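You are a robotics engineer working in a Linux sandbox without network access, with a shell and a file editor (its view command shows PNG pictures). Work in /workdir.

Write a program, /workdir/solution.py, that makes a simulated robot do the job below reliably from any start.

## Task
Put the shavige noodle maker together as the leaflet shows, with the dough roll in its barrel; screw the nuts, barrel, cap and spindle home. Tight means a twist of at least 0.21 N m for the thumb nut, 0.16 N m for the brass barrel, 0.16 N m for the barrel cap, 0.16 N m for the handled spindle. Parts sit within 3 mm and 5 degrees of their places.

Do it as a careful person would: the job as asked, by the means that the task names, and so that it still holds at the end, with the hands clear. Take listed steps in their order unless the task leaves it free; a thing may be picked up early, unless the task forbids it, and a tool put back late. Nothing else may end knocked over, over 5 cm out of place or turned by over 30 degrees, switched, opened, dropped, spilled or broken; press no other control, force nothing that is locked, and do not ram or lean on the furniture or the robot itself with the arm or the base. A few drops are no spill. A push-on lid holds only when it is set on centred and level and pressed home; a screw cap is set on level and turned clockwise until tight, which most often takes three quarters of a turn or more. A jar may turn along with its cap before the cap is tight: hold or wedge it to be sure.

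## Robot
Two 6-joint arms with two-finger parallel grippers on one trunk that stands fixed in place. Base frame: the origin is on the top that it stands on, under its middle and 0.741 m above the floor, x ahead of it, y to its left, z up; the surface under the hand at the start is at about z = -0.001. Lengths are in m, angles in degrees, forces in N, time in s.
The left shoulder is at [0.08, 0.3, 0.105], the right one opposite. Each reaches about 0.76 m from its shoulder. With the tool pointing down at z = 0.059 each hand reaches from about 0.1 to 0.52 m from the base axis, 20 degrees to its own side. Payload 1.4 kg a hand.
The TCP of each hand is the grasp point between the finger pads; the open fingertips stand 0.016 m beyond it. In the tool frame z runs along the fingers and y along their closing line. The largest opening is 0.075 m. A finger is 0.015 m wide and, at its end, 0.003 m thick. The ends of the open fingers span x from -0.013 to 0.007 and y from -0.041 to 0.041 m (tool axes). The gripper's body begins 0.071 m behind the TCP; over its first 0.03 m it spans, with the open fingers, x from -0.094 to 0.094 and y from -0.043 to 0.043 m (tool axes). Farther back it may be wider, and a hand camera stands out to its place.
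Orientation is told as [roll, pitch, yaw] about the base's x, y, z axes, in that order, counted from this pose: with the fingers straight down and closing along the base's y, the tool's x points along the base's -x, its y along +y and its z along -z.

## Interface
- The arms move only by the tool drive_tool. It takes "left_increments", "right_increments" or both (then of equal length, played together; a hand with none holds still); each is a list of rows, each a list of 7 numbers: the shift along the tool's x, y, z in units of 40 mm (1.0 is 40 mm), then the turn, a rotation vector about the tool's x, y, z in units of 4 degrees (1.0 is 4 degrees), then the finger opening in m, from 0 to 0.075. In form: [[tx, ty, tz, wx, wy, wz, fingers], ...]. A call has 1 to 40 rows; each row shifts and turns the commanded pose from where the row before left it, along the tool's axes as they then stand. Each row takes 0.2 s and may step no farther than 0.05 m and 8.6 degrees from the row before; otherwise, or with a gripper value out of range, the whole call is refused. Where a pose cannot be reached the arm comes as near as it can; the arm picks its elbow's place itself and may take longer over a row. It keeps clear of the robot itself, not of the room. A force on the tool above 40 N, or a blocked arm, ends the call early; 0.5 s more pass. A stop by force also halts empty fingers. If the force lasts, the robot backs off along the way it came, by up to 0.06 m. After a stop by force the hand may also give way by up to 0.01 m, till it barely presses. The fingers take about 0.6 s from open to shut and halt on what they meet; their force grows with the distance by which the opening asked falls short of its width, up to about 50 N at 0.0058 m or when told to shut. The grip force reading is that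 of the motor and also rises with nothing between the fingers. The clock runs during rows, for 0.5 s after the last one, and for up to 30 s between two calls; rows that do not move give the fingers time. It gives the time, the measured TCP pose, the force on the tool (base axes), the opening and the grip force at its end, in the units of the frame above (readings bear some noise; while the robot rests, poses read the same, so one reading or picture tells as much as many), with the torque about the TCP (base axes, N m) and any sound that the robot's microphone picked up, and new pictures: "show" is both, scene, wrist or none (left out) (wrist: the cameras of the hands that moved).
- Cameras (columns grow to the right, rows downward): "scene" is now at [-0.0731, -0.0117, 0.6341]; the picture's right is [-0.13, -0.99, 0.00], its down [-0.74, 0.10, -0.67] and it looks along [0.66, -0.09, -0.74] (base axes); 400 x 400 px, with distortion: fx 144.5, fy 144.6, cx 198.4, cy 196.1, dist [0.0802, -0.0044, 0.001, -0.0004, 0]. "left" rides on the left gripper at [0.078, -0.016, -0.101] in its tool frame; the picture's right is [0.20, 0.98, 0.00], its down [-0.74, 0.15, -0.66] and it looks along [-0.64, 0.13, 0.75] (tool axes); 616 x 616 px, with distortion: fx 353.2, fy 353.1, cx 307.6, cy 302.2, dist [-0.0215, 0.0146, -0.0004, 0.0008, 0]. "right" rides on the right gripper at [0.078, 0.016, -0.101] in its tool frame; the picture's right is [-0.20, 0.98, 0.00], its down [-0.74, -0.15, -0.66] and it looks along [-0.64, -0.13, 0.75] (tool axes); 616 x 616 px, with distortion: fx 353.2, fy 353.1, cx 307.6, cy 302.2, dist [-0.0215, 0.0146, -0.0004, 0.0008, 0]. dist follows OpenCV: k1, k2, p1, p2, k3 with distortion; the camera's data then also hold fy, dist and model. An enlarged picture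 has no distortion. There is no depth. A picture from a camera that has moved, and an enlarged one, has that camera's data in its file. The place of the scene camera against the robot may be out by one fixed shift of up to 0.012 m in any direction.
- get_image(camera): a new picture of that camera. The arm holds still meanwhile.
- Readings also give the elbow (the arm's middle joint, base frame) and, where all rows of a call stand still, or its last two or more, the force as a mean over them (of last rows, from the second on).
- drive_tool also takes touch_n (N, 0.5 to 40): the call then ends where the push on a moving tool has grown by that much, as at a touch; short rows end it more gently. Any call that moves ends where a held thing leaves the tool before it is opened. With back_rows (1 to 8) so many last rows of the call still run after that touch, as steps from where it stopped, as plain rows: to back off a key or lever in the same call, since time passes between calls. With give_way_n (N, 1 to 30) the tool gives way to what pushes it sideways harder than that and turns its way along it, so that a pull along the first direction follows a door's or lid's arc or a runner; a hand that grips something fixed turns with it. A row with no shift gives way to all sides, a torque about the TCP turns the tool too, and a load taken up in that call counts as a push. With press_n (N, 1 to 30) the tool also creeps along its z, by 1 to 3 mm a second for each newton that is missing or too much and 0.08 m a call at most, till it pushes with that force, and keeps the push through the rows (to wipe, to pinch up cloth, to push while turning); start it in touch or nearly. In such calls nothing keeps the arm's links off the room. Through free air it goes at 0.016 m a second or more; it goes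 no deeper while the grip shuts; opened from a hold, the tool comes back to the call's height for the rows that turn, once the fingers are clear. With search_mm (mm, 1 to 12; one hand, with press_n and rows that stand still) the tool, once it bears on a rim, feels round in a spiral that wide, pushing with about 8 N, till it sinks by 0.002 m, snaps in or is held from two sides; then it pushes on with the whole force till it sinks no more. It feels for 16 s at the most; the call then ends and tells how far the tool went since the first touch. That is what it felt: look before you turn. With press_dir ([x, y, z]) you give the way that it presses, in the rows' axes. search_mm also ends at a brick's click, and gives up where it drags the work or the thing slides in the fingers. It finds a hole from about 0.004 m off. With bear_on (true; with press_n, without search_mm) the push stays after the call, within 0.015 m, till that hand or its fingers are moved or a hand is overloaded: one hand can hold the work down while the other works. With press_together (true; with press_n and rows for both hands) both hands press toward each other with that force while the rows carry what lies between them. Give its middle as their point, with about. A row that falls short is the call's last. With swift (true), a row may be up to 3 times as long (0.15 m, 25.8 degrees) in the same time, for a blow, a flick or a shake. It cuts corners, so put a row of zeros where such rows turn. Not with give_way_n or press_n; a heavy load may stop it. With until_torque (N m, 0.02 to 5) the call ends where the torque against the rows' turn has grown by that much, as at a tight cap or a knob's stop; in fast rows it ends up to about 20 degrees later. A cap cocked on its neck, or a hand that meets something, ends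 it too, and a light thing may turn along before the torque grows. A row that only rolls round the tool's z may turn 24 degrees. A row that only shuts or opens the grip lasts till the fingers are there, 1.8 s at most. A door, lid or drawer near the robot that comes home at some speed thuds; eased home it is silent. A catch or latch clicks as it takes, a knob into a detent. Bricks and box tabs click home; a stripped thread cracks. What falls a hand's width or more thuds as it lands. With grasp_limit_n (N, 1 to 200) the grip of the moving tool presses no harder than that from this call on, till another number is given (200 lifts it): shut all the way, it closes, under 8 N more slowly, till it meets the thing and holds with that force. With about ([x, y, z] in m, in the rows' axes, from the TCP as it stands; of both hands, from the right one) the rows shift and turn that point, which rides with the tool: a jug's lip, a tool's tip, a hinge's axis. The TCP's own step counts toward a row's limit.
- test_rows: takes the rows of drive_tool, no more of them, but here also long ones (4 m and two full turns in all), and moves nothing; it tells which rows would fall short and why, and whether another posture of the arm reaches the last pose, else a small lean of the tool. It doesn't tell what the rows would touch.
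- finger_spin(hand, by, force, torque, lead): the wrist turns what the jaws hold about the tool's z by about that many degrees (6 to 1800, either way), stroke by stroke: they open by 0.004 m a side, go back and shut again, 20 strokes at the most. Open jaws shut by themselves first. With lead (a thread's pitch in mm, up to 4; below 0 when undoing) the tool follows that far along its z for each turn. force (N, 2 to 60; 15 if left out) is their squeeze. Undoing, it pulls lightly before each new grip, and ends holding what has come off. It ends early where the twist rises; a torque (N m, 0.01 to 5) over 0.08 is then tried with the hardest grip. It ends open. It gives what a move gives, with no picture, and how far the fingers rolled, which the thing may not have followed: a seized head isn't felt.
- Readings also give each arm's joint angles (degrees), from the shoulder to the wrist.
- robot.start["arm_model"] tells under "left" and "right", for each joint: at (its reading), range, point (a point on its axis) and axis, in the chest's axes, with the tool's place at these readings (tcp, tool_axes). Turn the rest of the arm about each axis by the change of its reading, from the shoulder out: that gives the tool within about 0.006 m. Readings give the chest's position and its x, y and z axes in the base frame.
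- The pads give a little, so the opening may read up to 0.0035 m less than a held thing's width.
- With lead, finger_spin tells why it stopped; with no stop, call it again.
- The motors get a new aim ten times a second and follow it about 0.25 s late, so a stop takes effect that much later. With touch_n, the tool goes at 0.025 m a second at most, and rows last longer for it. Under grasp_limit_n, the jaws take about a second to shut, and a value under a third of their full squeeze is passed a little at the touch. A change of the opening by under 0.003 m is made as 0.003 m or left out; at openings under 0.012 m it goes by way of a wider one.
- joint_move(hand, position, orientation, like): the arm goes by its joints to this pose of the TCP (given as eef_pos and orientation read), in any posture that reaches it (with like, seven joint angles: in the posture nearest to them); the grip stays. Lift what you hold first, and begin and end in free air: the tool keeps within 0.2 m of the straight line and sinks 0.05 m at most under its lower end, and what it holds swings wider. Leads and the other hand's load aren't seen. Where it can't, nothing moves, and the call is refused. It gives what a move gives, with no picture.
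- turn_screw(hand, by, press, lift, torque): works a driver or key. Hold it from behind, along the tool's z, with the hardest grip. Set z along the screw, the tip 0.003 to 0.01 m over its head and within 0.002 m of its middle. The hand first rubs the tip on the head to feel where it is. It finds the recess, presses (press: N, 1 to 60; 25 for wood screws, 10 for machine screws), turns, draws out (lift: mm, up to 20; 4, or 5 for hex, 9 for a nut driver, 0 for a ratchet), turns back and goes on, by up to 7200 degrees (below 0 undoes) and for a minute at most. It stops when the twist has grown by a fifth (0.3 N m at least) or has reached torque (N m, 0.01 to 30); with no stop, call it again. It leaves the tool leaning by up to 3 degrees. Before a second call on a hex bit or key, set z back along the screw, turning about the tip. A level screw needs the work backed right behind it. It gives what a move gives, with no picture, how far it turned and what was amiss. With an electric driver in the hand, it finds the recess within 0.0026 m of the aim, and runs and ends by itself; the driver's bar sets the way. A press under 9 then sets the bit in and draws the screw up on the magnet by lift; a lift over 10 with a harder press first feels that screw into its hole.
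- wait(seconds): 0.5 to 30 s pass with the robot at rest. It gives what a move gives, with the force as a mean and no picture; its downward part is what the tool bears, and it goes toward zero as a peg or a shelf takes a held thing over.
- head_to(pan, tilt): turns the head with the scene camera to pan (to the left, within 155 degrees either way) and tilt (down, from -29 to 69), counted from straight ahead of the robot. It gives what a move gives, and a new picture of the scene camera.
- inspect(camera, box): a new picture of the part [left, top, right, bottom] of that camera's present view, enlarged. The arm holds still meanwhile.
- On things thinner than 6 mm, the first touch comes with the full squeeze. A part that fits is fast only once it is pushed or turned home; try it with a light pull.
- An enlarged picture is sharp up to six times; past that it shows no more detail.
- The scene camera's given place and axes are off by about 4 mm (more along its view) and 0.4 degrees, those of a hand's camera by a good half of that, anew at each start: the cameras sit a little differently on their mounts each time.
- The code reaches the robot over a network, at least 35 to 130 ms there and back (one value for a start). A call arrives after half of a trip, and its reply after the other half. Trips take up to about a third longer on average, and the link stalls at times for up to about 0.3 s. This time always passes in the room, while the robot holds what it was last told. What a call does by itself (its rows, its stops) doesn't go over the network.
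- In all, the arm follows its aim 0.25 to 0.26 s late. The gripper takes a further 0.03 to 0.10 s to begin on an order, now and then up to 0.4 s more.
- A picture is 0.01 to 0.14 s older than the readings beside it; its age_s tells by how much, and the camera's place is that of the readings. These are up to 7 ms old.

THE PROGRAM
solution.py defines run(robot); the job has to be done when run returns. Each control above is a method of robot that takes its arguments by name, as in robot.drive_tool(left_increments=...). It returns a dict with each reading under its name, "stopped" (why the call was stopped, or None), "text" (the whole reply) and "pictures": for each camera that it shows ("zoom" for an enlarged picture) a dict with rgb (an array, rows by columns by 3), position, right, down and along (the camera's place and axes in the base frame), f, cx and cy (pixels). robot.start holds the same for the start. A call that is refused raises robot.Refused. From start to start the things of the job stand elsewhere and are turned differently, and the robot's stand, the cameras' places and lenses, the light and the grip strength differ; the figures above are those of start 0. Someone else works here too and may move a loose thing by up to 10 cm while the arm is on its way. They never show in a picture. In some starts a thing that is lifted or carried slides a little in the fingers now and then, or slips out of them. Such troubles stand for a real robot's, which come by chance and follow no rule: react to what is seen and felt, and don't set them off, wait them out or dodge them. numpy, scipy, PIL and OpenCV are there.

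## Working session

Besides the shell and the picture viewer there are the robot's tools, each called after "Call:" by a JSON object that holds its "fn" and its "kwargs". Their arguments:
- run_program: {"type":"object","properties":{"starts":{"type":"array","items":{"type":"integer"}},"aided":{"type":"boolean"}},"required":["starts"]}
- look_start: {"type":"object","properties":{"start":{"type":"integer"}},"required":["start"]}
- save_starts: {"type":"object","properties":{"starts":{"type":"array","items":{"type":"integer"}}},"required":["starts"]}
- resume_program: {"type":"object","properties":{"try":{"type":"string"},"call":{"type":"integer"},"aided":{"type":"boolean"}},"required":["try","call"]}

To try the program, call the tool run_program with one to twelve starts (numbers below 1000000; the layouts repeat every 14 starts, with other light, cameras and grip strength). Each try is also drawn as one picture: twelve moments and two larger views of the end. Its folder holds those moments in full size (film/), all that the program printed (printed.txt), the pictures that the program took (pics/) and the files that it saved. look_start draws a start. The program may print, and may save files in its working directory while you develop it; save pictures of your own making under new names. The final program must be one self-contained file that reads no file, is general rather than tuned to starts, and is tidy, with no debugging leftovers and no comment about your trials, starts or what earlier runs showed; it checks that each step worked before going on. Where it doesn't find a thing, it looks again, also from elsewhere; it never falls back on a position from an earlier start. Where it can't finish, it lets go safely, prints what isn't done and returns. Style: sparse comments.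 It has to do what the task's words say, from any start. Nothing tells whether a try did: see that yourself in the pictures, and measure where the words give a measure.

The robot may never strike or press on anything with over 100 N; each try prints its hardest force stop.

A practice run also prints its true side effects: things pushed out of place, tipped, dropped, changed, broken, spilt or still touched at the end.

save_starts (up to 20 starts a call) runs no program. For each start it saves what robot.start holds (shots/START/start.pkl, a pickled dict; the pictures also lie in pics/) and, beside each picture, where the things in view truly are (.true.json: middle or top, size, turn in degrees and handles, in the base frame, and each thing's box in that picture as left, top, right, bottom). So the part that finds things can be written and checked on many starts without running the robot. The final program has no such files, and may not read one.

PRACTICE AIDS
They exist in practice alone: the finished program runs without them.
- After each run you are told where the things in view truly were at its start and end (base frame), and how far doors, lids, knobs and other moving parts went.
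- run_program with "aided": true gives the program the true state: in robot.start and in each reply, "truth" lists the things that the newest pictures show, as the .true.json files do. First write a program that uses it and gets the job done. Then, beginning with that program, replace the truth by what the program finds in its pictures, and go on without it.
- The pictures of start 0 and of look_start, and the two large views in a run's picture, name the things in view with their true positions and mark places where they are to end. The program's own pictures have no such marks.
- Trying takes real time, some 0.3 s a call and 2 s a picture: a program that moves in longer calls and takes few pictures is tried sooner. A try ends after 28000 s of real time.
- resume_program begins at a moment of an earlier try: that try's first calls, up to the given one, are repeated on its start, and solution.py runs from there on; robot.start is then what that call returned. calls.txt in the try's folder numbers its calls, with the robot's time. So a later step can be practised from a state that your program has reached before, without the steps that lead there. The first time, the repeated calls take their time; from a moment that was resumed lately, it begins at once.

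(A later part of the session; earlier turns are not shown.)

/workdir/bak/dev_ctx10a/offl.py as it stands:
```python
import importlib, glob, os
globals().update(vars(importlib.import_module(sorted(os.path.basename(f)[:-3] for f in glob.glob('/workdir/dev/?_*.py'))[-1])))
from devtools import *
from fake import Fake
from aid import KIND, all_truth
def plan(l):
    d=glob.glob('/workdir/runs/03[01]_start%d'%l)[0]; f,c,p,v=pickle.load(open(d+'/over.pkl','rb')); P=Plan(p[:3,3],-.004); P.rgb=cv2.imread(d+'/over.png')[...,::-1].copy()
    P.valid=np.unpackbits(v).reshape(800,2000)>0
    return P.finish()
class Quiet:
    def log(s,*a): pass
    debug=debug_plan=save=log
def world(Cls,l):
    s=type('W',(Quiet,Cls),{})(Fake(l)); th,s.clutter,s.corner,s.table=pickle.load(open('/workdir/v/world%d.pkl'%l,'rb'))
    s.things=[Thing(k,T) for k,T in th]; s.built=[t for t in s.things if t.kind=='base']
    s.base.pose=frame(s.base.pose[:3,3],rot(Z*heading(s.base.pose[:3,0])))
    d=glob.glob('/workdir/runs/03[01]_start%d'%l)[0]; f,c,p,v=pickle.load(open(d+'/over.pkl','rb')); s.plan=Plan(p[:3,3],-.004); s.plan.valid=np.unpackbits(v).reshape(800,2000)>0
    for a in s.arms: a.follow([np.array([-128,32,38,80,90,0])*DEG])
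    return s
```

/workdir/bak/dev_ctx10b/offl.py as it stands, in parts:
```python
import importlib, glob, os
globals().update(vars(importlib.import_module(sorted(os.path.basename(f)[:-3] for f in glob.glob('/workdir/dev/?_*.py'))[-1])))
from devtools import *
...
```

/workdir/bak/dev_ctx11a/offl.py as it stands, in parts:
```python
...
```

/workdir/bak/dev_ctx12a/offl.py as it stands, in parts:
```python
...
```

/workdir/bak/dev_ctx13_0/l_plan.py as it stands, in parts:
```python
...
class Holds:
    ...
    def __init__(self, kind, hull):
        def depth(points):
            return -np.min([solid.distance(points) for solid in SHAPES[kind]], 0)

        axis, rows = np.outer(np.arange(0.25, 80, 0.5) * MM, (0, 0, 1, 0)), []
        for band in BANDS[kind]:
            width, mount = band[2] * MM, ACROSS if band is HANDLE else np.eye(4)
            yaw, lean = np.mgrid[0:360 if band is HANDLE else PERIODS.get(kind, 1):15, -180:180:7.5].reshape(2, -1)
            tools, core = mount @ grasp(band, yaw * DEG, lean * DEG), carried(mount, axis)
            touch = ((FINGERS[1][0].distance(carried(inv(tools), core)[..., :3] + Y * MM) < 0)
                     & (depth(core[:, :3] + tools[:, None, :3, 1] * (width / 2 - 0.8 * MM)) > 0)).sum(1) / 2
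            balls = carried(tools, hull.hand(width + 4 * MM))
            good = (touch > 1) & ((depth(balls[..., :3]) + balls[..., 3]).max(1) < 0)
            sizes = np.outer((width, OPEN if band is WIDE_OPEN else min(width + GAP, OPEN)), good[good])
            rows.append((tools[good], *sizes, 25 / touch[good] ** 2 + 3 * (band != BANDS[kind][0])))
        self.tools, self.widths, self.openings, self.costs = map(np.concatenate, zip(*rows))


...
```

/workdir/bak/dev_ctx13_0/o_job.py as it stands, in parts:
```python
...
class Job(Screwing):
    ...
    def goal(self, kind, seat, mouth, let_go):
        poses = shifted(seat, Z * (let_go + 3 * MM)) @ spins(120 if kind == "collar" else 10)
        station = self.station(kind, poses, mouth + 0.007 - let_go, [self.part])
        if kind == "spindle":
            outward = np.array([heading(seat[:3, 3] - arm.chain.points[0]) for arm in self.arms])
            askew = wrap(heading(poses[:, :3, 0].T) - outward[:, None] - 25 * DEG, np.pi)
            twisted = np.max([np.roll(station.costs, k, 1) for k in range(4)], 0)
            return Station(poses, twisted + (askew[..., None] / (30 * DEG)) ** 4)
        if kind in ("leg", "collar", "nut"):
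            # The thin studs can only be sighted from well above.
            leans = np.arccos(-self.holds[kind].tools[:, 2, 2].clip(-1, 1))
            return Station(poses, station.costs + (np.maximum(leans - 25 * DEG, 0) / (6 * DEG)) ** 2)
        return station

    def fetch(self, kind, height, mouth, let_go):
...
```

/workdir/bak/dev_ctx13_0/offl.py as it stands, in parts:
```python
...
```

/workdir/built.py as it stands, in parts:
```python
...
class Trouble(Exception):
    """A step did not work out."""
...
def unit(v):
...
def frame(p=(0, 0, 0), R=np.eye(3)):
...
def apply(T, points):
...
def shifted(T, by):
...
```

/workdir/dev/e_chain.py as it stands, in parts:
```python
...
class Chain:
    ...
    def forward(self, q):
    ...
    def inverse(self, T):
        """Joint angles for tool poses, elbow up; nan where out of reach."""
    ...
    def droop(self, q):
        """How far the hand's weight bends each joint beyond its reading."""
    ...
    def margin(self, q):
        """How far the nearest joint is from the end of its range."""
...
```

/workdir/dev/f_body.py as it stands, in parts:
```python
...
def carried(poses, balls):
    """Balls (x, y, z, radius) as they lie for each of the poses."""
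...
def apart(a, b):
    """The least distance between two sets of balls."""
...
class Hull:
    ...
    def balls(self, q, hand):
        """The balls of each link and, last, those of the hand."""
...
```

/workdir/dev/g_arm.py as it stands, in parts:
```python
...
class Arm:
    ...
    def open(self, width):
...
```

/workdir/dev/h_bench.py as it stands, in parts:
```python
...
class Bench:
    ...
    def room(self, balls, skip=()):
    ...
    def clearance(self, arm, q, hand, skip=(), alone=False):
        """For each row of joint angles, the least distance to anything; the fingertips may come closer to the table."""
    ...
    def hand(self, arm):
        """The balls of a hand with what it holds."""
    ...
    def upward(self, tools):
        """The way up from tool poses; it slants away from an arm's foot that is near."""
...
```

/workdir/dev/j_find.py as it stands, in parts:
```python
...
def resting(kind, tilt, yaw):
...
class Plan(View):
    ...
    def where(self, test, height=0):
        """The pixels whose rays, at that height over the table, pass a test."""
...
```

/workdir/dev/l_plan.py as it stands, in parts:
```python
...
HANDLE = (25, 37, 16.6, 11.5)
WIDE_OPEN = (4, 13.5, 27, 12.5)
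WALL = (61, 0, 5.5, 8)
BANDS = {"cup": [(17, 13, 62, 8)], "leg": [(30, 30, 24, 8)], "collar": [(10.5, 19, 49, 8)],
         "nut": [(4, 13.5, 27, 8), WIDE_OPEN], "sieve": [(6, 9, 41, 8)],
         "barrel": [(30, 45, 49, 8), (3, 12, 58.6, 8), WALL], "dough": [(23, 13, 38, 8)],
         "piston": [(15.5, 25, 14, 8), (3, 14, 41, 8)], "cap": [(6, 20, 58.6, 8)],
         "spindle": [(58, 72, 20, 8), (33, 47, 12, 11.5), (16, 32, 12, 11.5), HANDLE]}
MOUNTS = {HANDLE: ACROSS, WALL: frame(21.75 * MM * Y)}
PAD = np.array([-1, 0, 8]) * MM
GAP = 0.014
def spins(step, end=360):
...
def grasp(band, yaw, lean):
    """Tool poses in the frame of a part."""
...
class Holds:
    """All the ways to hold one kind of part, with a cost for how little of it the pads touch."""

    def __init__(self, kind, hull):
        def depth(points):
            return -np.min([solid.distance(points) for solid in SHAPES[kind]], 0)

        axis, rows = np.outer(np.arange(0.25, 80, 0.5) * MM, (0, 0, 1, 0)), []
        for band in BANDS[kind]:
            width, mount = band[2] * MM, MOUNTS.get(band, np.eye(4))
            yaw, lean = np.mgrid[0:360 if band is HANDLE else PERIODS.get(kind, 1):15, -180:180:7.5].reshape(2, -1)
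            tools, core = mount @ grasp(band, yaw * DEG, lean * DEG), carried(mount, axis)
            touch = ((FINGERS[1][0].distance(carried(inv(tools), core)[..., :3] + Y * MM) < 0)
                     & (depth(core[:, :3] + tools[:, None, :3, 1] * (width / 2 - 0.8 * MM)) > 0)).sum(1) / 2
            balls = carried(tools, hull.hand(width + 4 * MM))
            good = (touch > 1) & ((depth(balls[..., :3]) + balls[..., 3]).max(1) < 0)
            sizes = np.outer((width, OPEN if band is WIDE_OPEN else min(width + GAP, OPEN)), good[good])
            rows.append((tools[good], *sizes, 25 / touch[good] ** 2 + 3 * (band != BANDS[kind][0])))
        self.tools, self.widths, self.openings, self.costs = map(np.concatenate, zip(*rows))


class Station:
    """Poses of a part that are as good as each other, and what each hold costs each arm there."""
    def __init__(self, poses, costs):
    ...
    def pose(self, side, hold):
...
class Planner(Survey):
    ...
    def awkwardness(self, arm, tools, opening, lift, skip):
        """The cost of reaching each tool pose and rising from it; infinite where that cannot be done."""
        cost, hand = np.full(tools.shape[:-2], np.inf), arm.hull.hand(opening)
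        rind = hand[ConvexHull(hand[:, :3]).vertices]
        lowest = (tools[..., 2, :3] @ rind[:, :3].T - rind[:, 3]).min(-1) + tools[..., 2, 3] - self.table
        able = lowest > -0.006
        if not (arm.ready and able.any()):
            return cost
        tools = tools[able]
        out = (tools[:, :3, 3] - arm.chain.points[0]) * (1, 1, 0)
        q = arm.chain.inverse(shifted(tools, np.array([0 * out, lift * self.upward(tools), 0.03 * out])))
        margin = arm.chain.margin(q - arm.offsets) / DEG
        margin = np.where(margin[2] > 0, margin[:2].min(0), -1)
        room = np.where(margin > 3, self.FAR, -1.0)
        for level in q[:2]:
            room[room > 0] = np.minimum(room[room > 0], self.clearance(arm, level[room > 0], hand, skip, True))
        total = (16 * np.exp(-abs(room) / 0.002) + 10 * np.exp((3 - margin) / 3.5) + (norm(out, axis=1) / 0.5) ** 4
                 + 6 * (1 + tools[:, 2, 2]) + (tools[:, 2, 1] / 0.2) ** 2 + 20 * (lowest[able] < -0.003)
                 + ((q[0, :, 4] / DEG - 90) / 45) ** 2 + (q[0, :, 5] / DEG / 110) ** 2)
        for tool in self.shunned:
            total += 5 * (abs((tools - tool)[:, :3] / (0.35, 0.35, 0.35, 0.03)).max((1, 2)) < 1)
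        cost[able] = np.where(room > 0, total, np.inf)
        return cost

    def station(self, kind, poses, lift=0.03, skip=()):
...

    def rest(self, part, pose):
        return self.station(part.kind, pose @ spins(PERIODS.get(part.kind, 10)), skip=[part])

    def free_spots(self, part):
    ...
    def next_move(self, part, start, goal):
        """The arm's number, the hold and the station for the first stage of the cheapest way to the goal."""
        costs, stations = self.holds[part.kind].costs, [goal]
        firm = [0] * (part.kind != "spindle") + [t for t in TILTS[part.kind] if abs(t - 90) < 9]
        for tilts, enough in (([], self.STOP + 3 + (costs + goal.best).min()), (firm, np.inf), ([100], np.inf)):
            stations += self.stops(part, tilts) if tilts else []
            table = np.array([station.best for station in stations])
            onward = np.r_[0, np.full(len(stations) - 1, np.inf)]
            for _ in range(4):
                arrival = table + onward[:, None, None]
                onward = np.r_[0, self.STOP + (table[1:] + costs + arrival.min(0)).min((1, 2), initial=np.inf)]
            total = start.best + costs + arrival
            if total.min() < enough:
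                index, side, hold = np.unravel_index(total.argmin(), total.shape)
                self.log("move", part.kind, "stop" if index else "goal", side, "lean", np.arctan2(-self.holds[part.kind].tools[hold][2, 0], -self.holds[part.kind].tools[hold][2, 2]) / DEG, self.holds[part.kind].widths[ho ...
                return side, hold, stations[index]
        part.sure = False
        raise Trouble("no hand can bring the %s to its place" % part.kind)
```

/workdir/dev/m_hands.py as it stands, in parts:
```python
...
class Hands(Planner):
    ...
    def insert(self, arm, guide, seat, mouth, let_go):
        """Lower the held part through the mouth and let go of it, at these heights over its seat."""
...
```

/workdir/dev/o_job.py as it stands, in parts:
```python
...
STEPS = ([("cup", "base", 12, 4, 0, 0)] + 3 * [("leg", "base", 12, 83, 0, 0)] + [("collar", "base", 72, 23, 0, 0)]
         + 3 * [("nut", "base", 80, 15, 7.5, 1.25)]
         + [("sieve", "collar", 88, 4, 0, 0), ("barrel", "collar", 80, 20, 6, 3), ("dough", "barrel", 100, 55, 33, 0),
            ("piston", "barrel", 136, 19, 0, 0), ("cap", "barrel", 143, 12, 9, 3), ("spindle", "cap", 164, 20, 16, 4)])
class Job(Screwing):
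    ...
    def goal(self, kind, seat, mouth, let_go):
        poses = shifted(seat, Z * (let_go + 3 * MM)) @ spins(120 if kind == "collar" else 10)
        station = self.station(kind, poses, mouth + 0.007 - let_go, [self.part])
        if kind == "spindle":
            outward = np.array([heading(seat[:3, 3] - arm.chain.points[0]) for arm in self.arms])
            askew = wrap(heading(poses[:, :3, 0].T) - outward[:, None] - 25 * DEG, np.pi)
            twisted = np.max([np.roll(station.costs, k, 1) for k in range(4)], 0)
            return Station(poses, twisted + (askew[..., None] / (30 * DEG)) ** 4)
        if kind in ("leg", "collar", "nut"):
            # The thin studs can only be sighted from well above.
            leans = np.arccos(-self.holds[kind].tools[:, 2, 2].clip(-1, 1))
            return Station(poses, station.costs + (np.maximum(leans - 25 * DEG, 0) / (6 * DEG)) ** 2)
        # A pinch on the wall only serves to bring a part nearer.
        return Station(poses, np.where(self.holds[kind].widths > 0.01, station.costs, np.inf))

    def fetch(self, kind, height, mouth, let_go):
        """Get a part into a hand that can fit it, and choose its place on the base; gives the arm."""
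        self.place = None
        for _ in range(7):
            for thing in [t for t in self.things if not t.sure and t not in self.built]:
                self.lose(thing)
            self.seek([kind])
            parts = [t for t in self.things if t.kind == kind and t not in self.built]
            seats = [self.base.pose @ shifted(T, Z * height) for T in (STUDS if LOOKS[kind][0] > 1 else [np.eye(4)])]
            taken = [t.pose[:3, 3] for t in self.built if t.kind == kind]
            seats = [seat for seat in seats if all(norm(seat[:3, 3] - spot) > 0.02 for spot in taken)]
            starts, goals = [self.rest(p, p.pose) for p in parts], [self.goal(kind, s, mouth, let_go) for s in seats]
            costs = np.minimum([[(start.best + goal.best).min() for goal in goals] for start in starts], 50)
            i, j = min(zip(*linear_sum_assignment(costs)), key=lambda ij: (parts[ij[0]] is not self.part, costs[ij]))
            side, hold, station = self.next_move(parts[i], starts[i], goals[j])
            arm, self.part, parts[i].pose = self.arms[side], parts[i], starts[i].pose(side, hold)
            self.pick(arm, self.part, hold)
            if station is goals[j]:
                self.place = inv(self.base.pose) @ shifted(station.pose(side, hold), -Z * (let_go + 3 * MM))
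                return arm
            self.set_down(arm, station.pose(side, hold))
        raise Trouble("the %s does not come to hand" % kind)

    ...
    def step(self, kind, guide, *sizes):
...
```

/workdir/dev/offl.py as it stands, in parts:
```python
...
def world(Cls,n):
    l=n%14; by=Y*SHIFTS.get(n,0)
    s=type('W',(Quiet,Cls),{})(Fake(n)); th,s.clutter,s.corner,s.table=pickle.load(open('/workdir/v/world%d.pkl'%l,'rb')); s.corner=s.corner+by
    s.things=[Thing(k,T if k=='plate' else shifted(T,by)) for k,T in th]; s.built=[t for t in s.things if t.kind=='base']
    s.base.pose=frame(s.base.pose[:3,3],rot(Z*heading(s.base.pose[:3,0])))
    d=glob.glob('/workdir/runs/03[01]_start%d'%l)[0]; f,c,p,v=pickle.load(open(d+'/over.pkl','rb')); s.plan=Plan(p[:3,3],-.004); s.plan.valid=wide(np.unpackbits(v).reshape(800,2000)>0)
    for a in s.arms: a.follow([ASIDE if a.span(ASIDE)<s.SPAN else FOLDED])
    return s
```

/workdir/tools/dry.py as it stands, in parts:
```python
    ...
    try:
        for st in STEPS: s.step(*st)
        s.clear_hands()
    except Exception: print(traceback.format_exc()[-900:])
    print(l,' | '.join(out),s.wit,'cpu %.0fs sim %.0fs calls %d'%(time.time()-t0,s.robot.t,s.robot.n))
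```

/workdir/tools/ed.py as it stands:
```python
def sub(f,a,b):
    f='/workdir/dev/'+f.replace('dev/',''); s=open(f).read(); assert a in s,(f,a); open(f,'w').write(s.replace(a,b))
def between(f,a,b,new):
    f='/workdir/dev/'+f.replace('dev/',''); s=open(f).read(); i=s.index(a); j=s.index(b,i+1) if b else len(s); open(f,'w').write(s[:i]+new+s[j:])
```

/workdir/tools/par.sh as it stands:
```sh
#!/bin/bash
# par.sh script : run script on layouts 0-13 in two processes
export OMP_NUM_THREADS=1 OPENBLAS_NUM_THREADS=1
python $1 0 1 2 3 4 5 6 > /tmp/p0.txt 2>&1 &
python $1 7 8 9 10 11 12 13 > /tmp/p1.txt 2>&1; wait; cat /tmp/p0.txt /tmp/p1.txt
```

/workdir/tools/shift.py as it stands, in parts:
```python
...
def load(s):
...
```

```bash
cd /workdir; cat > tools/terms.py <<'E'
import sys,json; sys.path.insert(0,'/workdir/dev')
from offl import *
def terms(self,arm,q,hand,skip):
    other=self.other(arm); fixed=[POLE]+other.hull.balls(other.q,other.hull.hand(other.width)[::-9])[:1]
    knuckles = KNUCKLES + FINGER_DOTS[-1][0] - hand[0]; knuckles = np.vstack([knuckles, knuckles * (1, -1, 1, 1)])
    links=arm.hull.balls(q[None],hand); balls=np.concatenate(links[2:],1); outer = np.concatenate(links[3:5] + [links[5][:, hand[:, 3] > 2 * MM], links[5][:, ::12]], 1)
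    heights = balls[..., 2] - balls[..., 3] - self.table;heights[:, -len(hand):] += 0.006 * (norm(hand[:, :3], axis=1) < 0.05)
    read = inv(arm.chain.stand) @ arm.chain.forward(q[None] - arm.offsets - arm.chain.droop(q[None]))
    return np.round(1000*np.ravel([self.room(balls, skip), heights.min(1), apart(carried(read, knuckles), self.feet),apart(outer, np.concatenate(links[:2], 1)) - 0.008,apart(np.concatenate([links[2], outer], 1), np.vstack(fixed)) + 0.004]),1), hand[heights[0,-len(hand):].argmin()]*1000
E
cat > /tmp/t.py <<'E'
import sys; sys.path.insert(0,'/workdir/tools')
from terms import *
s=world(Job,68); a=s.arms[1]
b=[t for t in s.things if t.kind=='barrel'][0]
for t in s.things[2:]: t.pose=shifted(t.pose,np.array([-.012,.004,0]))
b.pose=resting('barrel',95,147); b.pose=shifted(b.pose,np.array([.45,-.93,s.table])-apply(b.pose,b.middle)*(1,1,0))
for band in ((55,70,49,8),(60,72,49,8),(62,72,49,12),(66,72,49,12)):
    best=[]
    for lean in np.arange(-90,90,3.75):
        tools=b.pose@spins(5)@grasp(band,0,lean*DEG)
        out=unit((tools[:,:3,3]-a.chain.points[0])*(1,1,0))
        for d in np.arange(.08,-.061,-.004):
            q=a.chain.inverse(shifted(tools,d*out)); q0=a.chain.inverse(shifted(tools,min(d,0)*out)); ok=(a.chain.margin(q)>3*DEG)&(a.chain.margin(q0)>3*DEG)
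            if ok.any():
                c=s.clearance(a,q0[ok],a.hull.hand(.063),[b],True)
                if (c>0).any():
                    k=np.flatnonzero(ok)[c.argmax()]; best.append((round(d*1000),lean,np.round(q0[k]/DEG),tools[k,:3,2].round(2),tools[k,2,1].round(2),*terms(s,a,q0[k],a.hull.hand(.063),[b]))); break
    print(band); [print('   ',*x) for x in sorted(best,key=lambda x:-x[0])[:4]]
E
python /tmp/t.py; grep -h "offsets" runs/05[04]*/log.txt | head -3; python - <<'E'
import sys; sys.path.insert(0,'/workdir/dev')
from offl import *
for f in sorted(glob.glob('/workdir/runs/0[45][0245]_*/state_0.pkl')):
    try: d=pickle.load(open(f,'rb'))
    except Exception as e: continue
    a=d['arms'][1]; print(f[14:25],(apply(a.chain.stand,a.chain.points[0])-a.chain.points[0])*1000,a.offsets/DEG)
E
```

```text
(55, 70, 49, 8)
    0 -48.75 [-54.  77.  24.  21. 101. -41.] [ 0.33 -0.79 -0.52] -0.64 [  0.4   2.1 562.3 186.4 472. ] [ 5.8 31.5 16.   1. ]
    -4 -45.0 [-57.  74.  28.  22.  91. -36.] [ 0.44 -0.71 -0.55] -0.5 [  6.2   2.2 556.  186.2 473.3] [  88.26   16.52 -112.58   21.  ]
    -8 -52.5 [-52.  75.  29.  19. 108. -44.] [ 0.24 -0.83 -0.51] -0.7 [  1.4   0.7 556.6 187.1 469.3] [ 5.8 31.5 16.   1. ]
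    -20 -56.25 [-52.  74.  28.  23. 111. -42.] [ 0.19 -0.82 -0.54] -0.7 [  8.6   0.7 546.4 185.9 468.3] [ 5.8 31.5 16.   1. ]
(60, 72, 49, 8)
    4 -48.75 [-54.  73.  32.  17. 101. -42.] [ 0.33 -0.79 -0.52] -0.64 [  3.5   1.6 557.7 187.5 470.3] [ 5.8 31.5 16.   1. ]
    4 -45.0 [-57.  73.  29.  21.  91. -36.] [ 0.44 -0.71 -0.55] -0.5 [  7.    1.7 555.4 186.3 473.3] [  88.26   16.52 -112.58   21.  ]
    0 -52.5 [-53.  78.  22.  22. 108. -44.] [ 0.24 -0.83 -0.51] -0.7 [  0.6   0.2 559.7 186.2 470.8] [ 5.8 31.5 16.   1. ]
    -12 -56.25 [-52.  78.  20.  27. 111. -42.] [ 0.19 -0.82 -0.54] -0.7 [  7.1   0.2 549.5 184.8 470. ] [ 5.8 31.5 16.   1. ]
(62, 72, 49, 12)
    12 -48.75 [-53.  69.  42.   8. 105. -45.] [ 0.3  -0.83 -0.47] -0.7 [  1.5   0.1 555.6 189.3 467. ] [ 12.    64.5  -52.     2.67]
    12 -45.0 [-56.  68.  40.  13.  95. -39.] [ 0.41 -0.75 -0.52] -0.57 [  4.1   1.6 553.2 188.4 469.2] [  88.26   16.52 -112.58   21.  ]
    0 -52.5 [-53.  75.  28.  19. 108. -44.] [ 0.24 -0.83 -0.51] -0.7 [  2.7   2.3 556.9 186.9 469.6] [ 5.8 31.5 16.   1. ]
    -8 -41.25 [-61.  73.  27.  27.  77. -28.] [ 0.58 -0.58 -0.57] -0.26 [  9.5   0.8 543.3 184.8 476.3] [  88.26   16.52 -112.58   21.  ]
(66, 72, 49, 12)
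    16 -45.0 [-56.  66.  43.  11.  94. -39.] [ 0.41 -0.75 -0.52] -0.57 [  1.1   1.3 549.5 188.8 468.1] [  88.26   16.52 -112.58   21.  ]
    12 -48.75 [-54.  69.  39.  14. 101. -42.] [ 0.33 -0.79 -0.52] -0.64 [  4.1   3.4 551.3 188.3 468.1] [ 5.8 31.5 16.   1. ]
    4 -52.5 [-53.  72.  34.  16. 108. -44.] [ 0.24 -0.83 -0.51] -0.7 [  5.3   1.9 553.3 187.6 468.4] [ 5.8 31.5 16.   1. ]
    -4 -41.25 [-61.  73.  26.  27.  77. -28.] [ 0.58 -0.58 -0.57] -0.26 [  8.4   0.4 543.5 184.7 476.7] [  88.26   16.52 -112.58   21.  ]
59 102s left offsets [ 0.    0.11  0.44 -0.64 -0.78  0.81] mount [ 0.88 -0.91 -2.61]
83 167s right offsets [-0.    0.27  0.61 -1.08 -3.01  1.12] mount [3.31 0.75 0.54]
65 105s left offsets [-0.   -0.12 -0.38  0.02 -2.24  0.56] mount [-1.47  3.35  0.77]
040_start11 [-8.23 -0.01  1.11] [-0.   -0.26  0.66 -3.55  0.27  1.18]
040_start12 [ 5.27  1.64 -0.44] [ 0.   -0.09  0.37 -1.44  1.69 -1.79]
040_start13 [-16.24  -0.23   6.75] [-0.   -0.21  1.27 -5.9  -2.88 -2.55]
040_start14 [-7.83 -2.46  2.54] [ 0.    0.38  0.54 -2.03 -1.17  3.01]
040_start16 [ 1.91 -1.45 -0.36] [ 0.   -0.18  0.06 -0.21  0.46 -0.93]
040_start19 [-20.4    3.25   6.29] [ 0.   -0.64  0.54 -5.62  0.18 -5.15]
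042_start20 [-6.36 -0.17  2.87] [ 0.    0.74  1.25 -2.29 -1.38 -5.77]
042_start22 [ 0.36 -2.76  2.31] [ 0.    0.14  0.94 -1.19 -2.9  -1.06]
042_start23 [-5.15  0.21  1.88] [-0.    0.07  0.34 -0.42  0.52 -3.35]
042_start25 [-6.19 -1.76  1.92] [-0.   -0.29  0.46 -3.27  0.21  1.51]
042_start26 [4.37 3.   1.03] [-0.   -0.06  0.61 -1.71  1.7  -1.72]
042_start27 [-15.1   -2.13   4.95] [-0.   -0.28  0.55 -5.19 -2.91 -2.38]
045_start25 [-6.11 -1.48  2.03] [ 0.   -0.34  0.48 -3.28  0.21  1.37]
045_start28 [-5.57 -2.98  2.64] [-0.    0.39  0.65 -2.09 -1.11  3.08]
045_start30 [-0.73 -1.1   1.6 ] [-0.   -0.14  0.5  -0.68  0.49 -0.87]
045_start33 [-20.88   2.73   6.12] [-0.   -0.63  0.49 -5.65  0.33 -5.24]
045_start34 [-0.09  2.29  2.91] [ 0.    0.73  0.94 -2.04 -1.34 -5.67]
045_start39 [-2.36 -0.78  1.63] [-0.   -0.28  0.69 -3.53  0.12  1.27]
050_start43 [ 1.83 -2.35  0.87] [-0.    0.27  0.61 -1.08 -3.01  1.12]
050_start46 [ 6.38 -1.84  1.49] [ 0.    0.3   0.11  1.55 -0.82 -0.26]
050_start47 [-23.04   4.53   5.55] [-0.   -0.62  0.03 -5.33  0.45 -5.18]
050_start49 [-15.24  -0.13   1.34] [-0.   -0.22  0.18 -4.92  0.44 -2.35]
050_start52 [13.82  1.39 -1.21] [ 0.    0.1   0.65  2.18  1.35 -0.78]
050_start55 [-15.48  -2.24   7.24] [-0.    0.02  0.91 -5.77 -2.85 -2.73]
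054_start56 [-5.89 -1.88  3.67] [-0.    0.49  0.52 -2.04 -1.16  3.02]
054_start58 [-2.92 -0.25  2.39] [-0.   -0.09  0.34 -0.54  0.52 -0.67]
054_start61 [-20.33   1.06   5.93] [ 0.   -0.88  0.69 -5.83  0.14 -4.89]
054_start62 [1.81 1.24 1.37] [-0.    0.76  0.72 -1.77 -1.39 -5.56]
054_start65 [-4.12  1.43  1.69] [-0.    0.08  0.34 -0.44  0.53 -3.03]
```

```bash
cd /workdir; cat > /tmp/e4.py <<'E'
import sys; sys.path.insert(0,'/workdir/tools')
from ed import *
sub('l_plan.py','''WALL = (61, 0, 5.5, 8)
''','')
sub('l_plan.py','(3, 12, 58.6, 8), WALL], "dough"','(3, 12, 58.6, 8), (60, 72, 49, 11)], "dough"')
sub('l_plan.py','''MOUNTS = {HANDLE: ACROSS, WALL: frame(21.75 * MM * Y)}
''','')
sub('l_plan.py','MOUNTS.get(band, np.eye(4))','ACROSS if band is HANDLE else np.eye(4)')
sub('o_job.py','''        # A pinch on the wall only serves to bring a part nearer.
        return Station(poses, np.where(self.holds[kind].widths > 0.01, station.costs, np.inf))
''','''        return station
''')
sub('l_plan.py','''            yaw, lean = np.mgrid[0:360 if band is HANDLE else PERIODS.get(kind, 1):15, -180:180:7.5].reshape(2, -1)
''','''            yaw, lean = np.mgrid[0:360 if band is HANDLE else PERIODS.get(kind, 1):15, -180:180:step].reshape(2, -1)
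''')
sub('l_plan.py','''        axis, rows = np.outer(np.arange(0.25, 80, 0.5) * MM, (0, 0, 1, 0)), []
''','''        axis, rows, step = np.outer(np.arange(0.25, 80, 0.5) * MM, (0, 0, 1, 0)), [], 7.5 if kind in PERIODS else 3.75
''')
sub('l_plan.py','''        q = arm.chain.inverse(shifted(tools, np.array([0 * out, lift * self.upward(tools), 0.03 * out])))
        margin = arm.chain.margin(q - arm.offsets) / DEG
        margin = np.where(margin[2] > 0, margin[:2].min(0), -1)
        room = np.where(margin > 3, self.FAR, -1.0)
''','''        q = arm.chain.inverse(np.array([tools, shifted(tools, lift * self.upward(tools))]))
        margin, stretch = arm.chain.margin(q - arm.offsets).min(0) / DEG, np.maximum(56 - q[0, :, 2] / DEG, 0)
        room = np.where((margin > 3) & (stretch < 34), self.FAR, -1.0)
''')
sub('l_plan.py','''+ ((q[0, :, 4] / DEG - 90) / 45) ** 2 + (q[0, :, 5] / DEG / 110) ** 2)''','''+ (stretch / 3) ** 2 + ((q[0, :, 4] / DEG - 90) / 45) ** 2 + (q[0, :, 5] / DEG / 110) ** 2)''')
sub('l_plan.py','''    def rest(self, part, pose):
        return self.station(part.kind, pose @ spins(PERIODS.get(part.kind, 10)), skip=[part])
''','''    def rest(self, part, pose, step=10):
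        return self.station(part.kind, pose @ spins(PERIODS.get(part.kind, step)), skip=[part])
''')
sub('o_job.py','''            starts, goals = [self.rest(p, p.pose) for p in parts], [self.goal(kind, s, mouth, let_go) for s in seats]
''','''            starts = [self.rest(part, part.pose, 3) for part in parts]
            goals = [self.goal(kind, seat, mouth, let_go) for seat in seats]
''')
E
python /tmp/e4.py; cat > /tmp/t.py <<'E'
import sys; sys.path.insert(0,'/workdir/tools')
from terms import *
s=world(Job,68); a=s.arms[1]
b=[t for t in s.things if t.kind=='barrel'][0]
for t in s.things[2:]: t.pose=shifted(t.pose,np.array([-.012,.004,0]))
b.pose=resting('barrel',95,147); b.pose=shifted(b.pose,np.array([.45,-.93,s.table])-apply(b.pose,b.middle)*(1,1,0))
def show(s,sp):
  t=time.time(); st=s.rest(sp,sp.pose,3); H=s.holds[sp.kind]; print(sp.kind,len(H.tools),'%.1fs'%(time.time()-t),np.isfinite(st.best[1]).sum())
  for h in np.argsort(st.best[1]+H.costs)[:3]:
    if not np.isfinite(st.best[1,h]): break
    T=st.pose(1,h)@H.tools[h]; q=a.chain.inverse(T); print('  ',h,st.best[1,h].round(1),H.widths[h],H.costs[h].round(1),T[:3,2].round(2),T[:3,1].round(2),np.round(q/DEG),terms(s,a,q,a.hull.hand(H.openings[h]),[sp])[0])
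for t in s.things:
    if t.kind in BANDS: show(s,t)
s=world(Job,132); a=s.arms[1]; b=[t for t in s.things if t.kind=='sieve'][0]; show(s,b); b.pose=frame((.134,-.364,s.table)); show(s,b)
E
OMP_NUM_THREADS=1 python /tmp/t.py
```

```text
collar 143 0.1s 95
   60 0.4 0.049 0.3 [ 0.01  0.01 -1.  ] [0.13 0.99 0.01] [-7. 34. 83. 63. 90.  0.] [ 18.7  15.2 310.5 130.4 316.2]
   78 0.4 0.049 0.3 [ 0.01  0.01 -1.  ] [-0.13  0.99  0.  ] [ -6.  34.  83.  63.  90. -13.] [ 18.5  15.3 310.1 129.8 312.1]
   42 0.4 0.049 0.3 [ 0.01  0.01 -1.  ] [0.38 0.92 0.01] [-9. 34. 83. 63. 90. 14.] [ 21.7  15.2 300.1 141.2 318.6]
barrel 225 0.0s 2
   173 57.0 0.049 3.1 [ 0.41 -0.76 -0.51] [ 0.48  0.65 -0.59] [-56.  69.  39.  12.  95. -40.] [  4.5   0.7 555.3 188.5 469.4]
   172 87.1 0.049 3.1 [ 0.32 -0.81 -0.5 ] [ 0.45  0.59 -0.67] [-54.  71.  36.  14. 103. -43.] [  2.7   2.7 557.3 188.2 468.9]
cap 96 0.1s 5
   58 3.5 0.0586 0.1 [ 0.31 -0.53 -0.79] [0.87 0.5  0.01] [-59.  54.  55.  34.  91.   1.] [ 30.   10.3 462.9 182.5 450.9]
   59 3.6 0.0586 0.1 [ 0.34 -0.57 -0.75] [0.87 0.5  0.01] [-59.  50.  64.  25.  91.   1.] [ 30.   10.3 461.  185.4 440.1]
   60 3.9 0.0586 0.1 [ 0.36 -0.61 -0.7 ] [0.87 0.5  0.01] [-59.  47.  72.  16.  91.   1.] [ 30.   10.3 459.1 187.6 431. ]
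spindle 1528 0.1s 17
   917 27.1 0.0166 3.1 [ 0.64 -0.61 -0.47] [ 0.24 -0.42  0.87] [-54.  61.  55.   2.  81.  93.] [ 12.1  40.1 562.  190.2 460.6]
   918 27.1 0.0166 3.1 [ 0.54 -0.69 -0.48] [ 0.24 -0.42  0.87] [-51.  59.  58.   2.  91.  95.] [  9.1  46.5 563.3 190.3 456. ]
   1280 27.4 0.0166 3.1 [ 0.73 -0.52 -0.45] [-0.24  0.42 -0.87] [-47.  58.  59.   0.  79. -83.] [  7.7  47.8 562.9 190.5 449.8]
leg 96 1.1s 30
   49 0.1 0.024 0.0 [ 0.07  0.01 -1.  ] [0.05 1.   0.01] [ -3.   1. 122.  54.  89.   0.] [ 30.   34.4 179.9  48.4 233. ]
   48 0.1 0.024 0.0 [ 0.    0.01 -1.  ] [0.05 1.   0.01] [ -3.   4. 118.  57.  89.   0.] [ 30.   34.4 182.5  54.1 239.1]
   50 0.1 0.024 0.1 [ 0.13  0.   -0.99] [0.05 1.   0.01] [ -3.  -3. 125.  51.  89.   0.] [ 30.   34.4 177.4  39.4 227.6]
leg 96 1.1s 30
   48 0.1 0.024 0.0 [-0.    0.01 -1.  ] [-0.36  0.93  0.01] [ 22.  -6. 128.  57.  90.   1.] [ 24.2  34.1 118.7  18.9 214.5]
   49 0.1 0.024 0.0 [ 0.06  0.02 -1.  ] [-0.21  0.98  0.01] [ 21. -10. 131.  55.  90.   9.] [ 26.3  34.1 120.5  17.4 199.6]
   47 0.1 0.024 0.0 [-0.06 -0.02 -1.  ] [-0.41  0.91  0.01] [ 23.  -2. 125.  60.  90.  -1.] [ 22.7  34.1 118.4  23.4 215.7]
leg 96 1.4s 31
   49 0.1 0.024 0.0 [ 0.03 -0.05 -1.  ] [0.93 0.36 0.01] [-68.   5. 117.  54.  89.   2.] [ 30.   33.9 135.8  66.  267.8]
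   48 0.1 0.024 0.0 [ 0.01  0.01 -1.  ] [0.93 0.36 0.01] [-68.   8. 114.  58.  89.   1.] [ 28.5  33.8 138.1  68.9 284.3]
   50 0.1 0.024 0.1 [ 0.06 -0.11 -0.99] [0.93 0.36 0.01] [-67.   1. 121.  51.  90.   2.] [ 30.   33.9 133.2  57.9 251.3]
piston 132 1.0s 42
   17 1.5 0.014 0.3 [ 0.23 -0.24 -0.94] [0.74 0.67 0.01] [-38.  49.  55.  57.  93.  10.] [ 11.8  21.5 399.6 172.9 414.3]
   18 1.6 0.014 0.3 [ 0.25 -0.3  -0.92] [0.78 0.63 0.01] [-38.  44.  64.  49.  95.  13.] [ 15.7  21.5 396.4 176.3 400.6]
   19 1.7 0.014 0.3 [ 0.29 -0.35 -0.89] [0.78 0.63 0.01] [-37.  40.  72.  42.  96.  13.] [ 16.2  21.6 394.1 179.5 387.9]
cup 96 0.3s 20
   54 1.7 0.062 0.2 [ 0.05 -0.4  -0.92] [0.99 0.1  0.01] [-82.  47.  60.  50.  90.   2.] [ 27.1  22.1 385.3 176.1 437. ]
   55 1.8 0.062 0.2 [ 0.06 -0.46 -0.89] [0.99 0.1  0.01] [-82.  42.  69.  42.  91.   2.] [ 27.4  22.1 383.  179.5 422.9]
   56 2.0 0.062 0.2 [ 0.06 -0.51 -0.86] [0.99 0.1  0.01] [-82.  39.  76.  34.  91.   2.] [ 27.6  22.1 380.7 182.3 410.3]
dough 96 0.3s 19
   56 2.1 0.038 0.2 [ 0.16 -0.47 -0.87] [0.95 0.31 0.01] [-72.  45.  64.  42.  89.  -0.] [ 26.7  27.6 404.5 179.4 431.5]
   57 2.3 0.038 0.2 [ 0.18 -0.52 -0.83] [0.95 0.31 0.01] [-72.  41.  72.  34.  89.  -0.] [ 26.1  27.6 402.3 182.4 418.5]
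   55 2.4 0.038 0.2 [ 0.14 -0.42 -0.9 ] [0.95 0.31 0.01] [-72.  50.  54.  50.  89.  -0.] [ 27.1  27.6 406.8 175.8 446.3]
sieve 96 1.1s 24
   49 0.6 0.041 0.8 [ 0.04 -0.07 -1.  ] [0.91 0.41 0.01] [-66.  40.  74.  62.  89.   0.] [ 30.   11.2 292.1 143.8 411.3]
   50 0.6 0.041 1.0 [ 0.07 -0.12 -0.99] [0.91 0.41 0.01] [-66.  36.  80.  56.  89.   0.] [ 26.8  11.2 289.5 155.8 397.1]
   48 0.9 0.041 0.7 [ 0.02 -0.01 -1.  ] [ 0.31  0.95 -0.  ] [-61.  40.  73.  66.  89. -43.] [ 21.2  11.5 272.6 164.6 412.5]
nut 192 1.3s 20
   44 0.5 0.027 0.2 [ 0.06  0.25 -0.97] [ 0.98 -0.21  0.01] [-89.  -1. 135.  61.  86.  12.] [ 17.8   8.9  10.9  10.8 242.4]
   45 0.6 0.027 0.2 [ 0.07  0.19 -0.98] [ 0.95 -0.31  0.  ] [-91.  -5. 137.  59.  86.  17.] [ 16.2   8.9   7.6  10.2 221.6]
   43 0.7 0.027 0.2 [ 0.07  0.31 -0.95] [ 0.98 -0.21  0.01] [-90.   3. 132.  63.  86.  12.] [ 17.4   8.9  10.8  13.3 260.6]
nut 192 2.1s 46
   47 0.2 0.027 0.2 [-0.04  0.04 -1.  ] [0.63 0.78 0.01] [-27.  -5. 134.  54.  89.  12.] [ 18.1   8.9  86.9  10.8 224.7]
   48 0.2 0.027 0.2 [ 0.01  0.   -1.  ] [0.71 0.71 0.01] [-27.  -9. 137.  51.  90.  18.] [ 25.2   8.9  82.1  11.7 212.4]
   49 0.3 0.027 0.2 [ 0.05 -0.05 -1.  ] [0.74 0.67 0.01] [-27. -13. 140.  50.  91.  21.] [ 23.7   8.9  79.1  11.1 201.9]
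nut 192 1.5s 18
   45 0.5 0.027 0.2 [-0.07  0.18 -0.98] [0.91 0.41 0.01] [-43. -11. 142.  59.  85.  23.] [  7.9   8.9  25.3  10.5 200.5]
   44 0.8 0.027 0.2 [-0.08  0.24 -0.97] [0.93 0.36 0.01] [-45.  -7. 141.  60.  84.  23.] [  7.3   8.9  25.2  14.9 213.9]
   43 0.9 0.027 0.2 [-0.07  0.31 -0.95] [0.97 0.26 0.01] [-49.  -4. 140.  61.  82.  24.] [  8.    8.9  23.9  14.  226. ]
sieve 96 0.8s 0
sieve 96 0.9s 2
   39 8.6 0.041 0.8 [-0.23  0.51 -0.83] [0.91 0.41 0.  ] [-55.  13. 133.  66.  84.   9.] [  3.6  11.    3.1   1.6 303.5]
   38 14.2 0.041 0.8 [-0.3   0.53 -0.79] [0.87 0.5  0.  ] [-52.  18. 131.  68.  85.   6.] [  0.6   4.7   7.6   1.8 316.5]
```

```bash
cd /workdir; sed -i 's/by=Y\*SHIFTS.get(n,0)/by=Y*SHIFTS.get(n,0)+{68:(-.012,.004,0),132:(.004,0,0)}.get(n,0)/' dev/offl.py; export OMP_NUM_THREADS=1 OPENBLAS_NUM_THREADS=1; (timeout 550 python tools/dry.py 68 0 1 2 3 4 5 6 > /tmp/p0.txt 2>&1 & timeout 550 python tools/dry.py 132 7 8 9 10 11 12 13 > /tmp/p1.txt 2>&1; wait); cat /tmp/p0.txt /tmp/p1.txt
```

```text
(no output)
```

```bash
cd /workdir; export OMP_NUM_THREADS=1 OPENBLAS_NUM_THREADS=1; sed -i 's/python \$1/python -u $1/' tools/par.sh; (timeout 1500 python -u tools/dry.py 68 0 1 2 3 4 5 6 > /tmp/p0.txt 2>&1 &) ; (timeout 1500 python -u tools/dry.py 132 7 8 9 10 11 12 13 > /tmp/p1.txt 2>&1 &); sleep 300; cat /tmp/p0.txt /tmp/p1.txt
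```

```text
68 barr R l-45 | cap R l37 | [ 30. -89.   1.   1.  29.] wit az80 el-8 d0.53 cpu 88s sim 764s calls 504
0 barr R l-45 | spin* R l120 | spin L l67 | [ 40. -11.  99.  32. -62.] wit az90 el14 d0.28 cpu 123s sim 902s calls 524
132 siev R l-37 | barr R l71 | spin* R l-37 | spin R l67 | [ 25. -50.  30.  30.  60.] wit az81 el-10 d0.25 cpu 126s sim 784s calls 505
7 spin* R l135 | spin L l67 | [ 40. -10. 100.  36. -59.] wit az87 el14 d0.28 cpu 123s sim 923s calls 549
```

```bash
cd /workdir; pkill -f dry.py; cat > /tmp/e5.py <<'E'
import sys; sys.path.insert(0,'/workdir/tools')
from ed import *
sub('l_plan.py','''    def __init__(self, kind, hull):
        def depth''','''    def __init__(self, kind, hull, fine=False):
        def depth''')
sub('l_plan.py','''        axis, rows, step = np.outer(np.arange(0.25, 80, 0.5) * MM, (0, 0, 1, 0)), [], 7.5 if kind in PERIODS else 3.75
''','''        axis, rows = np.outer(np.arange(0.25, 80, 0.5) * MM, (0, 0, 1, 0)), []
        step, self.spin = (2.5, 2.5) if fine else (7.5, 10)
''')
sub('l_plan.py','''        part.sure = False
        raise Trouble("no hand''','''        part.sure, self.holds[part.kind] = False, Holds(part.kind, self.arms[0].hull, fine=True)
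        raise Trouble("no hand''')
sub('o_job.py','self.rest(part, part.pose, 3)','self.rest(part, part.pose, self.holds[kind].spin)')
s=open('/workdir/tools/dry.py').read()
s=s.replace("for st in STEPS: s.step(*st)","""for st in STEPS:
            try: s.step(*st)
            except Trouble as e:
                out.append(str(e))
                for t in s.things: t.sure=True
                s.step(*st)""")
open('/workdir/tools/dry.py','w').write(s)
E
python /tmp/e5.py;  export OMP_NUM_THREADS=1 OPENBLAS_NUM_THREADS=1; (timeout 1500 python -u tools/dry.py 68 0 1 2 3 4 5 6 > /tmp/p0.txt 2>&1 &) ; (timeout 1500 python -u tools/dry.py 132 7 8 9 10 11 12 13 > /tmp/p1.txt 2>&1 &); sleep 500; cat /tmp/p0.txt /tmp/p1.txt
```

```text
68 barr R l-45 | cap R l37 | [ 30. -89.   1.   1.  29.] wit az80 el-8 d0.53 cpu 47s sim 763s calls 504
0 barr R l-45 | spin* R l120 | spin L l67 | [ 40. -11.  99.  32. -62.] wit az90 el14 d0.28 cpu 66s sim 902s calls 524
1 barr R l-45 | pist R l37 | cap R l45 | spin* R l-127 | spin R l67 | [ 30. -46.  44.  44.  49.] wit az79 el-10 d0.25 cpu 56s sim 779s calls 505
2 barr R l-67 | spin R l75 | [ 35. -40.  60.   9. -46.] wit az93 el12 d0.27 cpu 53s sim 763s calls 500
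3 barr L l-45 | spin R l37 | [30. -2. 88. 88. 16.] wit az98 el-5 d0.36 cpu 48s sim 868s calls 510
4 barr R l67 | pist R l52 | [ 25. -35.  55.  55.  31.] wit az86 el2 d0.27 cpu 53s sim 769s calls 497
5 barr* R l97 | barr R l59 | spin* R l-45 | spin R l75 | [ 35. -55.  35.  35.  53.] wit az82 el7 d0.36 cpu 88s sim 802s calls 518
6 barr R l75 | spin* R l44 | spin R l67 | [  35. -104.   -4.  -44.  -35.] wit az90 el13 d0.28 cpu 66s sim 886s calls 520
132 no hand can bring the sieve to its place | siev R l-37 | barr R l67 | spin* R l-37 | spin R l67 | [ 25. -50.  30.  30.  60.] wit az81 el-10 d0.25 cpu 86s sim 786s calls 505
7 spin* R l135 | spin L l67 | [ 40. -10. 100.  36. -59.] wit az87 el14 d0.28 cpu 64s sim 919s calls 549
8 leg R l45 | barr R l82 | spin R l97 | [ 40. -98.  -8. -54. -41.] wit az93 el13 d0.28 cpu 61s sim 900s calls 517
9 barr R l75 | spin* R l135 | spin L l67 | [ 30. -11.  89.  29. -55.] wit az103 el-3 d0.24 cpu 65s sim 891s calls 515
10 spin R l37 | [ 30. -52.  38.  38.  11.] wit az99 el-1 d0.44 cpu 36s sim 745s calls 496
11 barr R l82 | spin R l89 | [ 35. -37.  63.  15. -44.] wit az90 el3 d0.28 cpu 55s sim 771s calls 499
12 barr R l-52 | spin R l37 | [ 30. -14.  76.  76.  14.] wit az94 el-1 d0.41 cpu 41s sim 795s calls 503
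13 barr R l75 | spin* R l119 | spin R l67 | [  40. -104.    6.  -52.  -53.] wit az84 el7 d0.30 cpu 60s sim 867s calls 539
```

```bash
cd /workdir; echo '{"68":{"peek":1},"110":{"peek":1},"132":{"peek":1},"54":{"peek":1},"136":{"peek":1},"79":{"peek":1}}' > inject.json; cp tools/sol_dev.py solution.py
```

```text
(no output)
```

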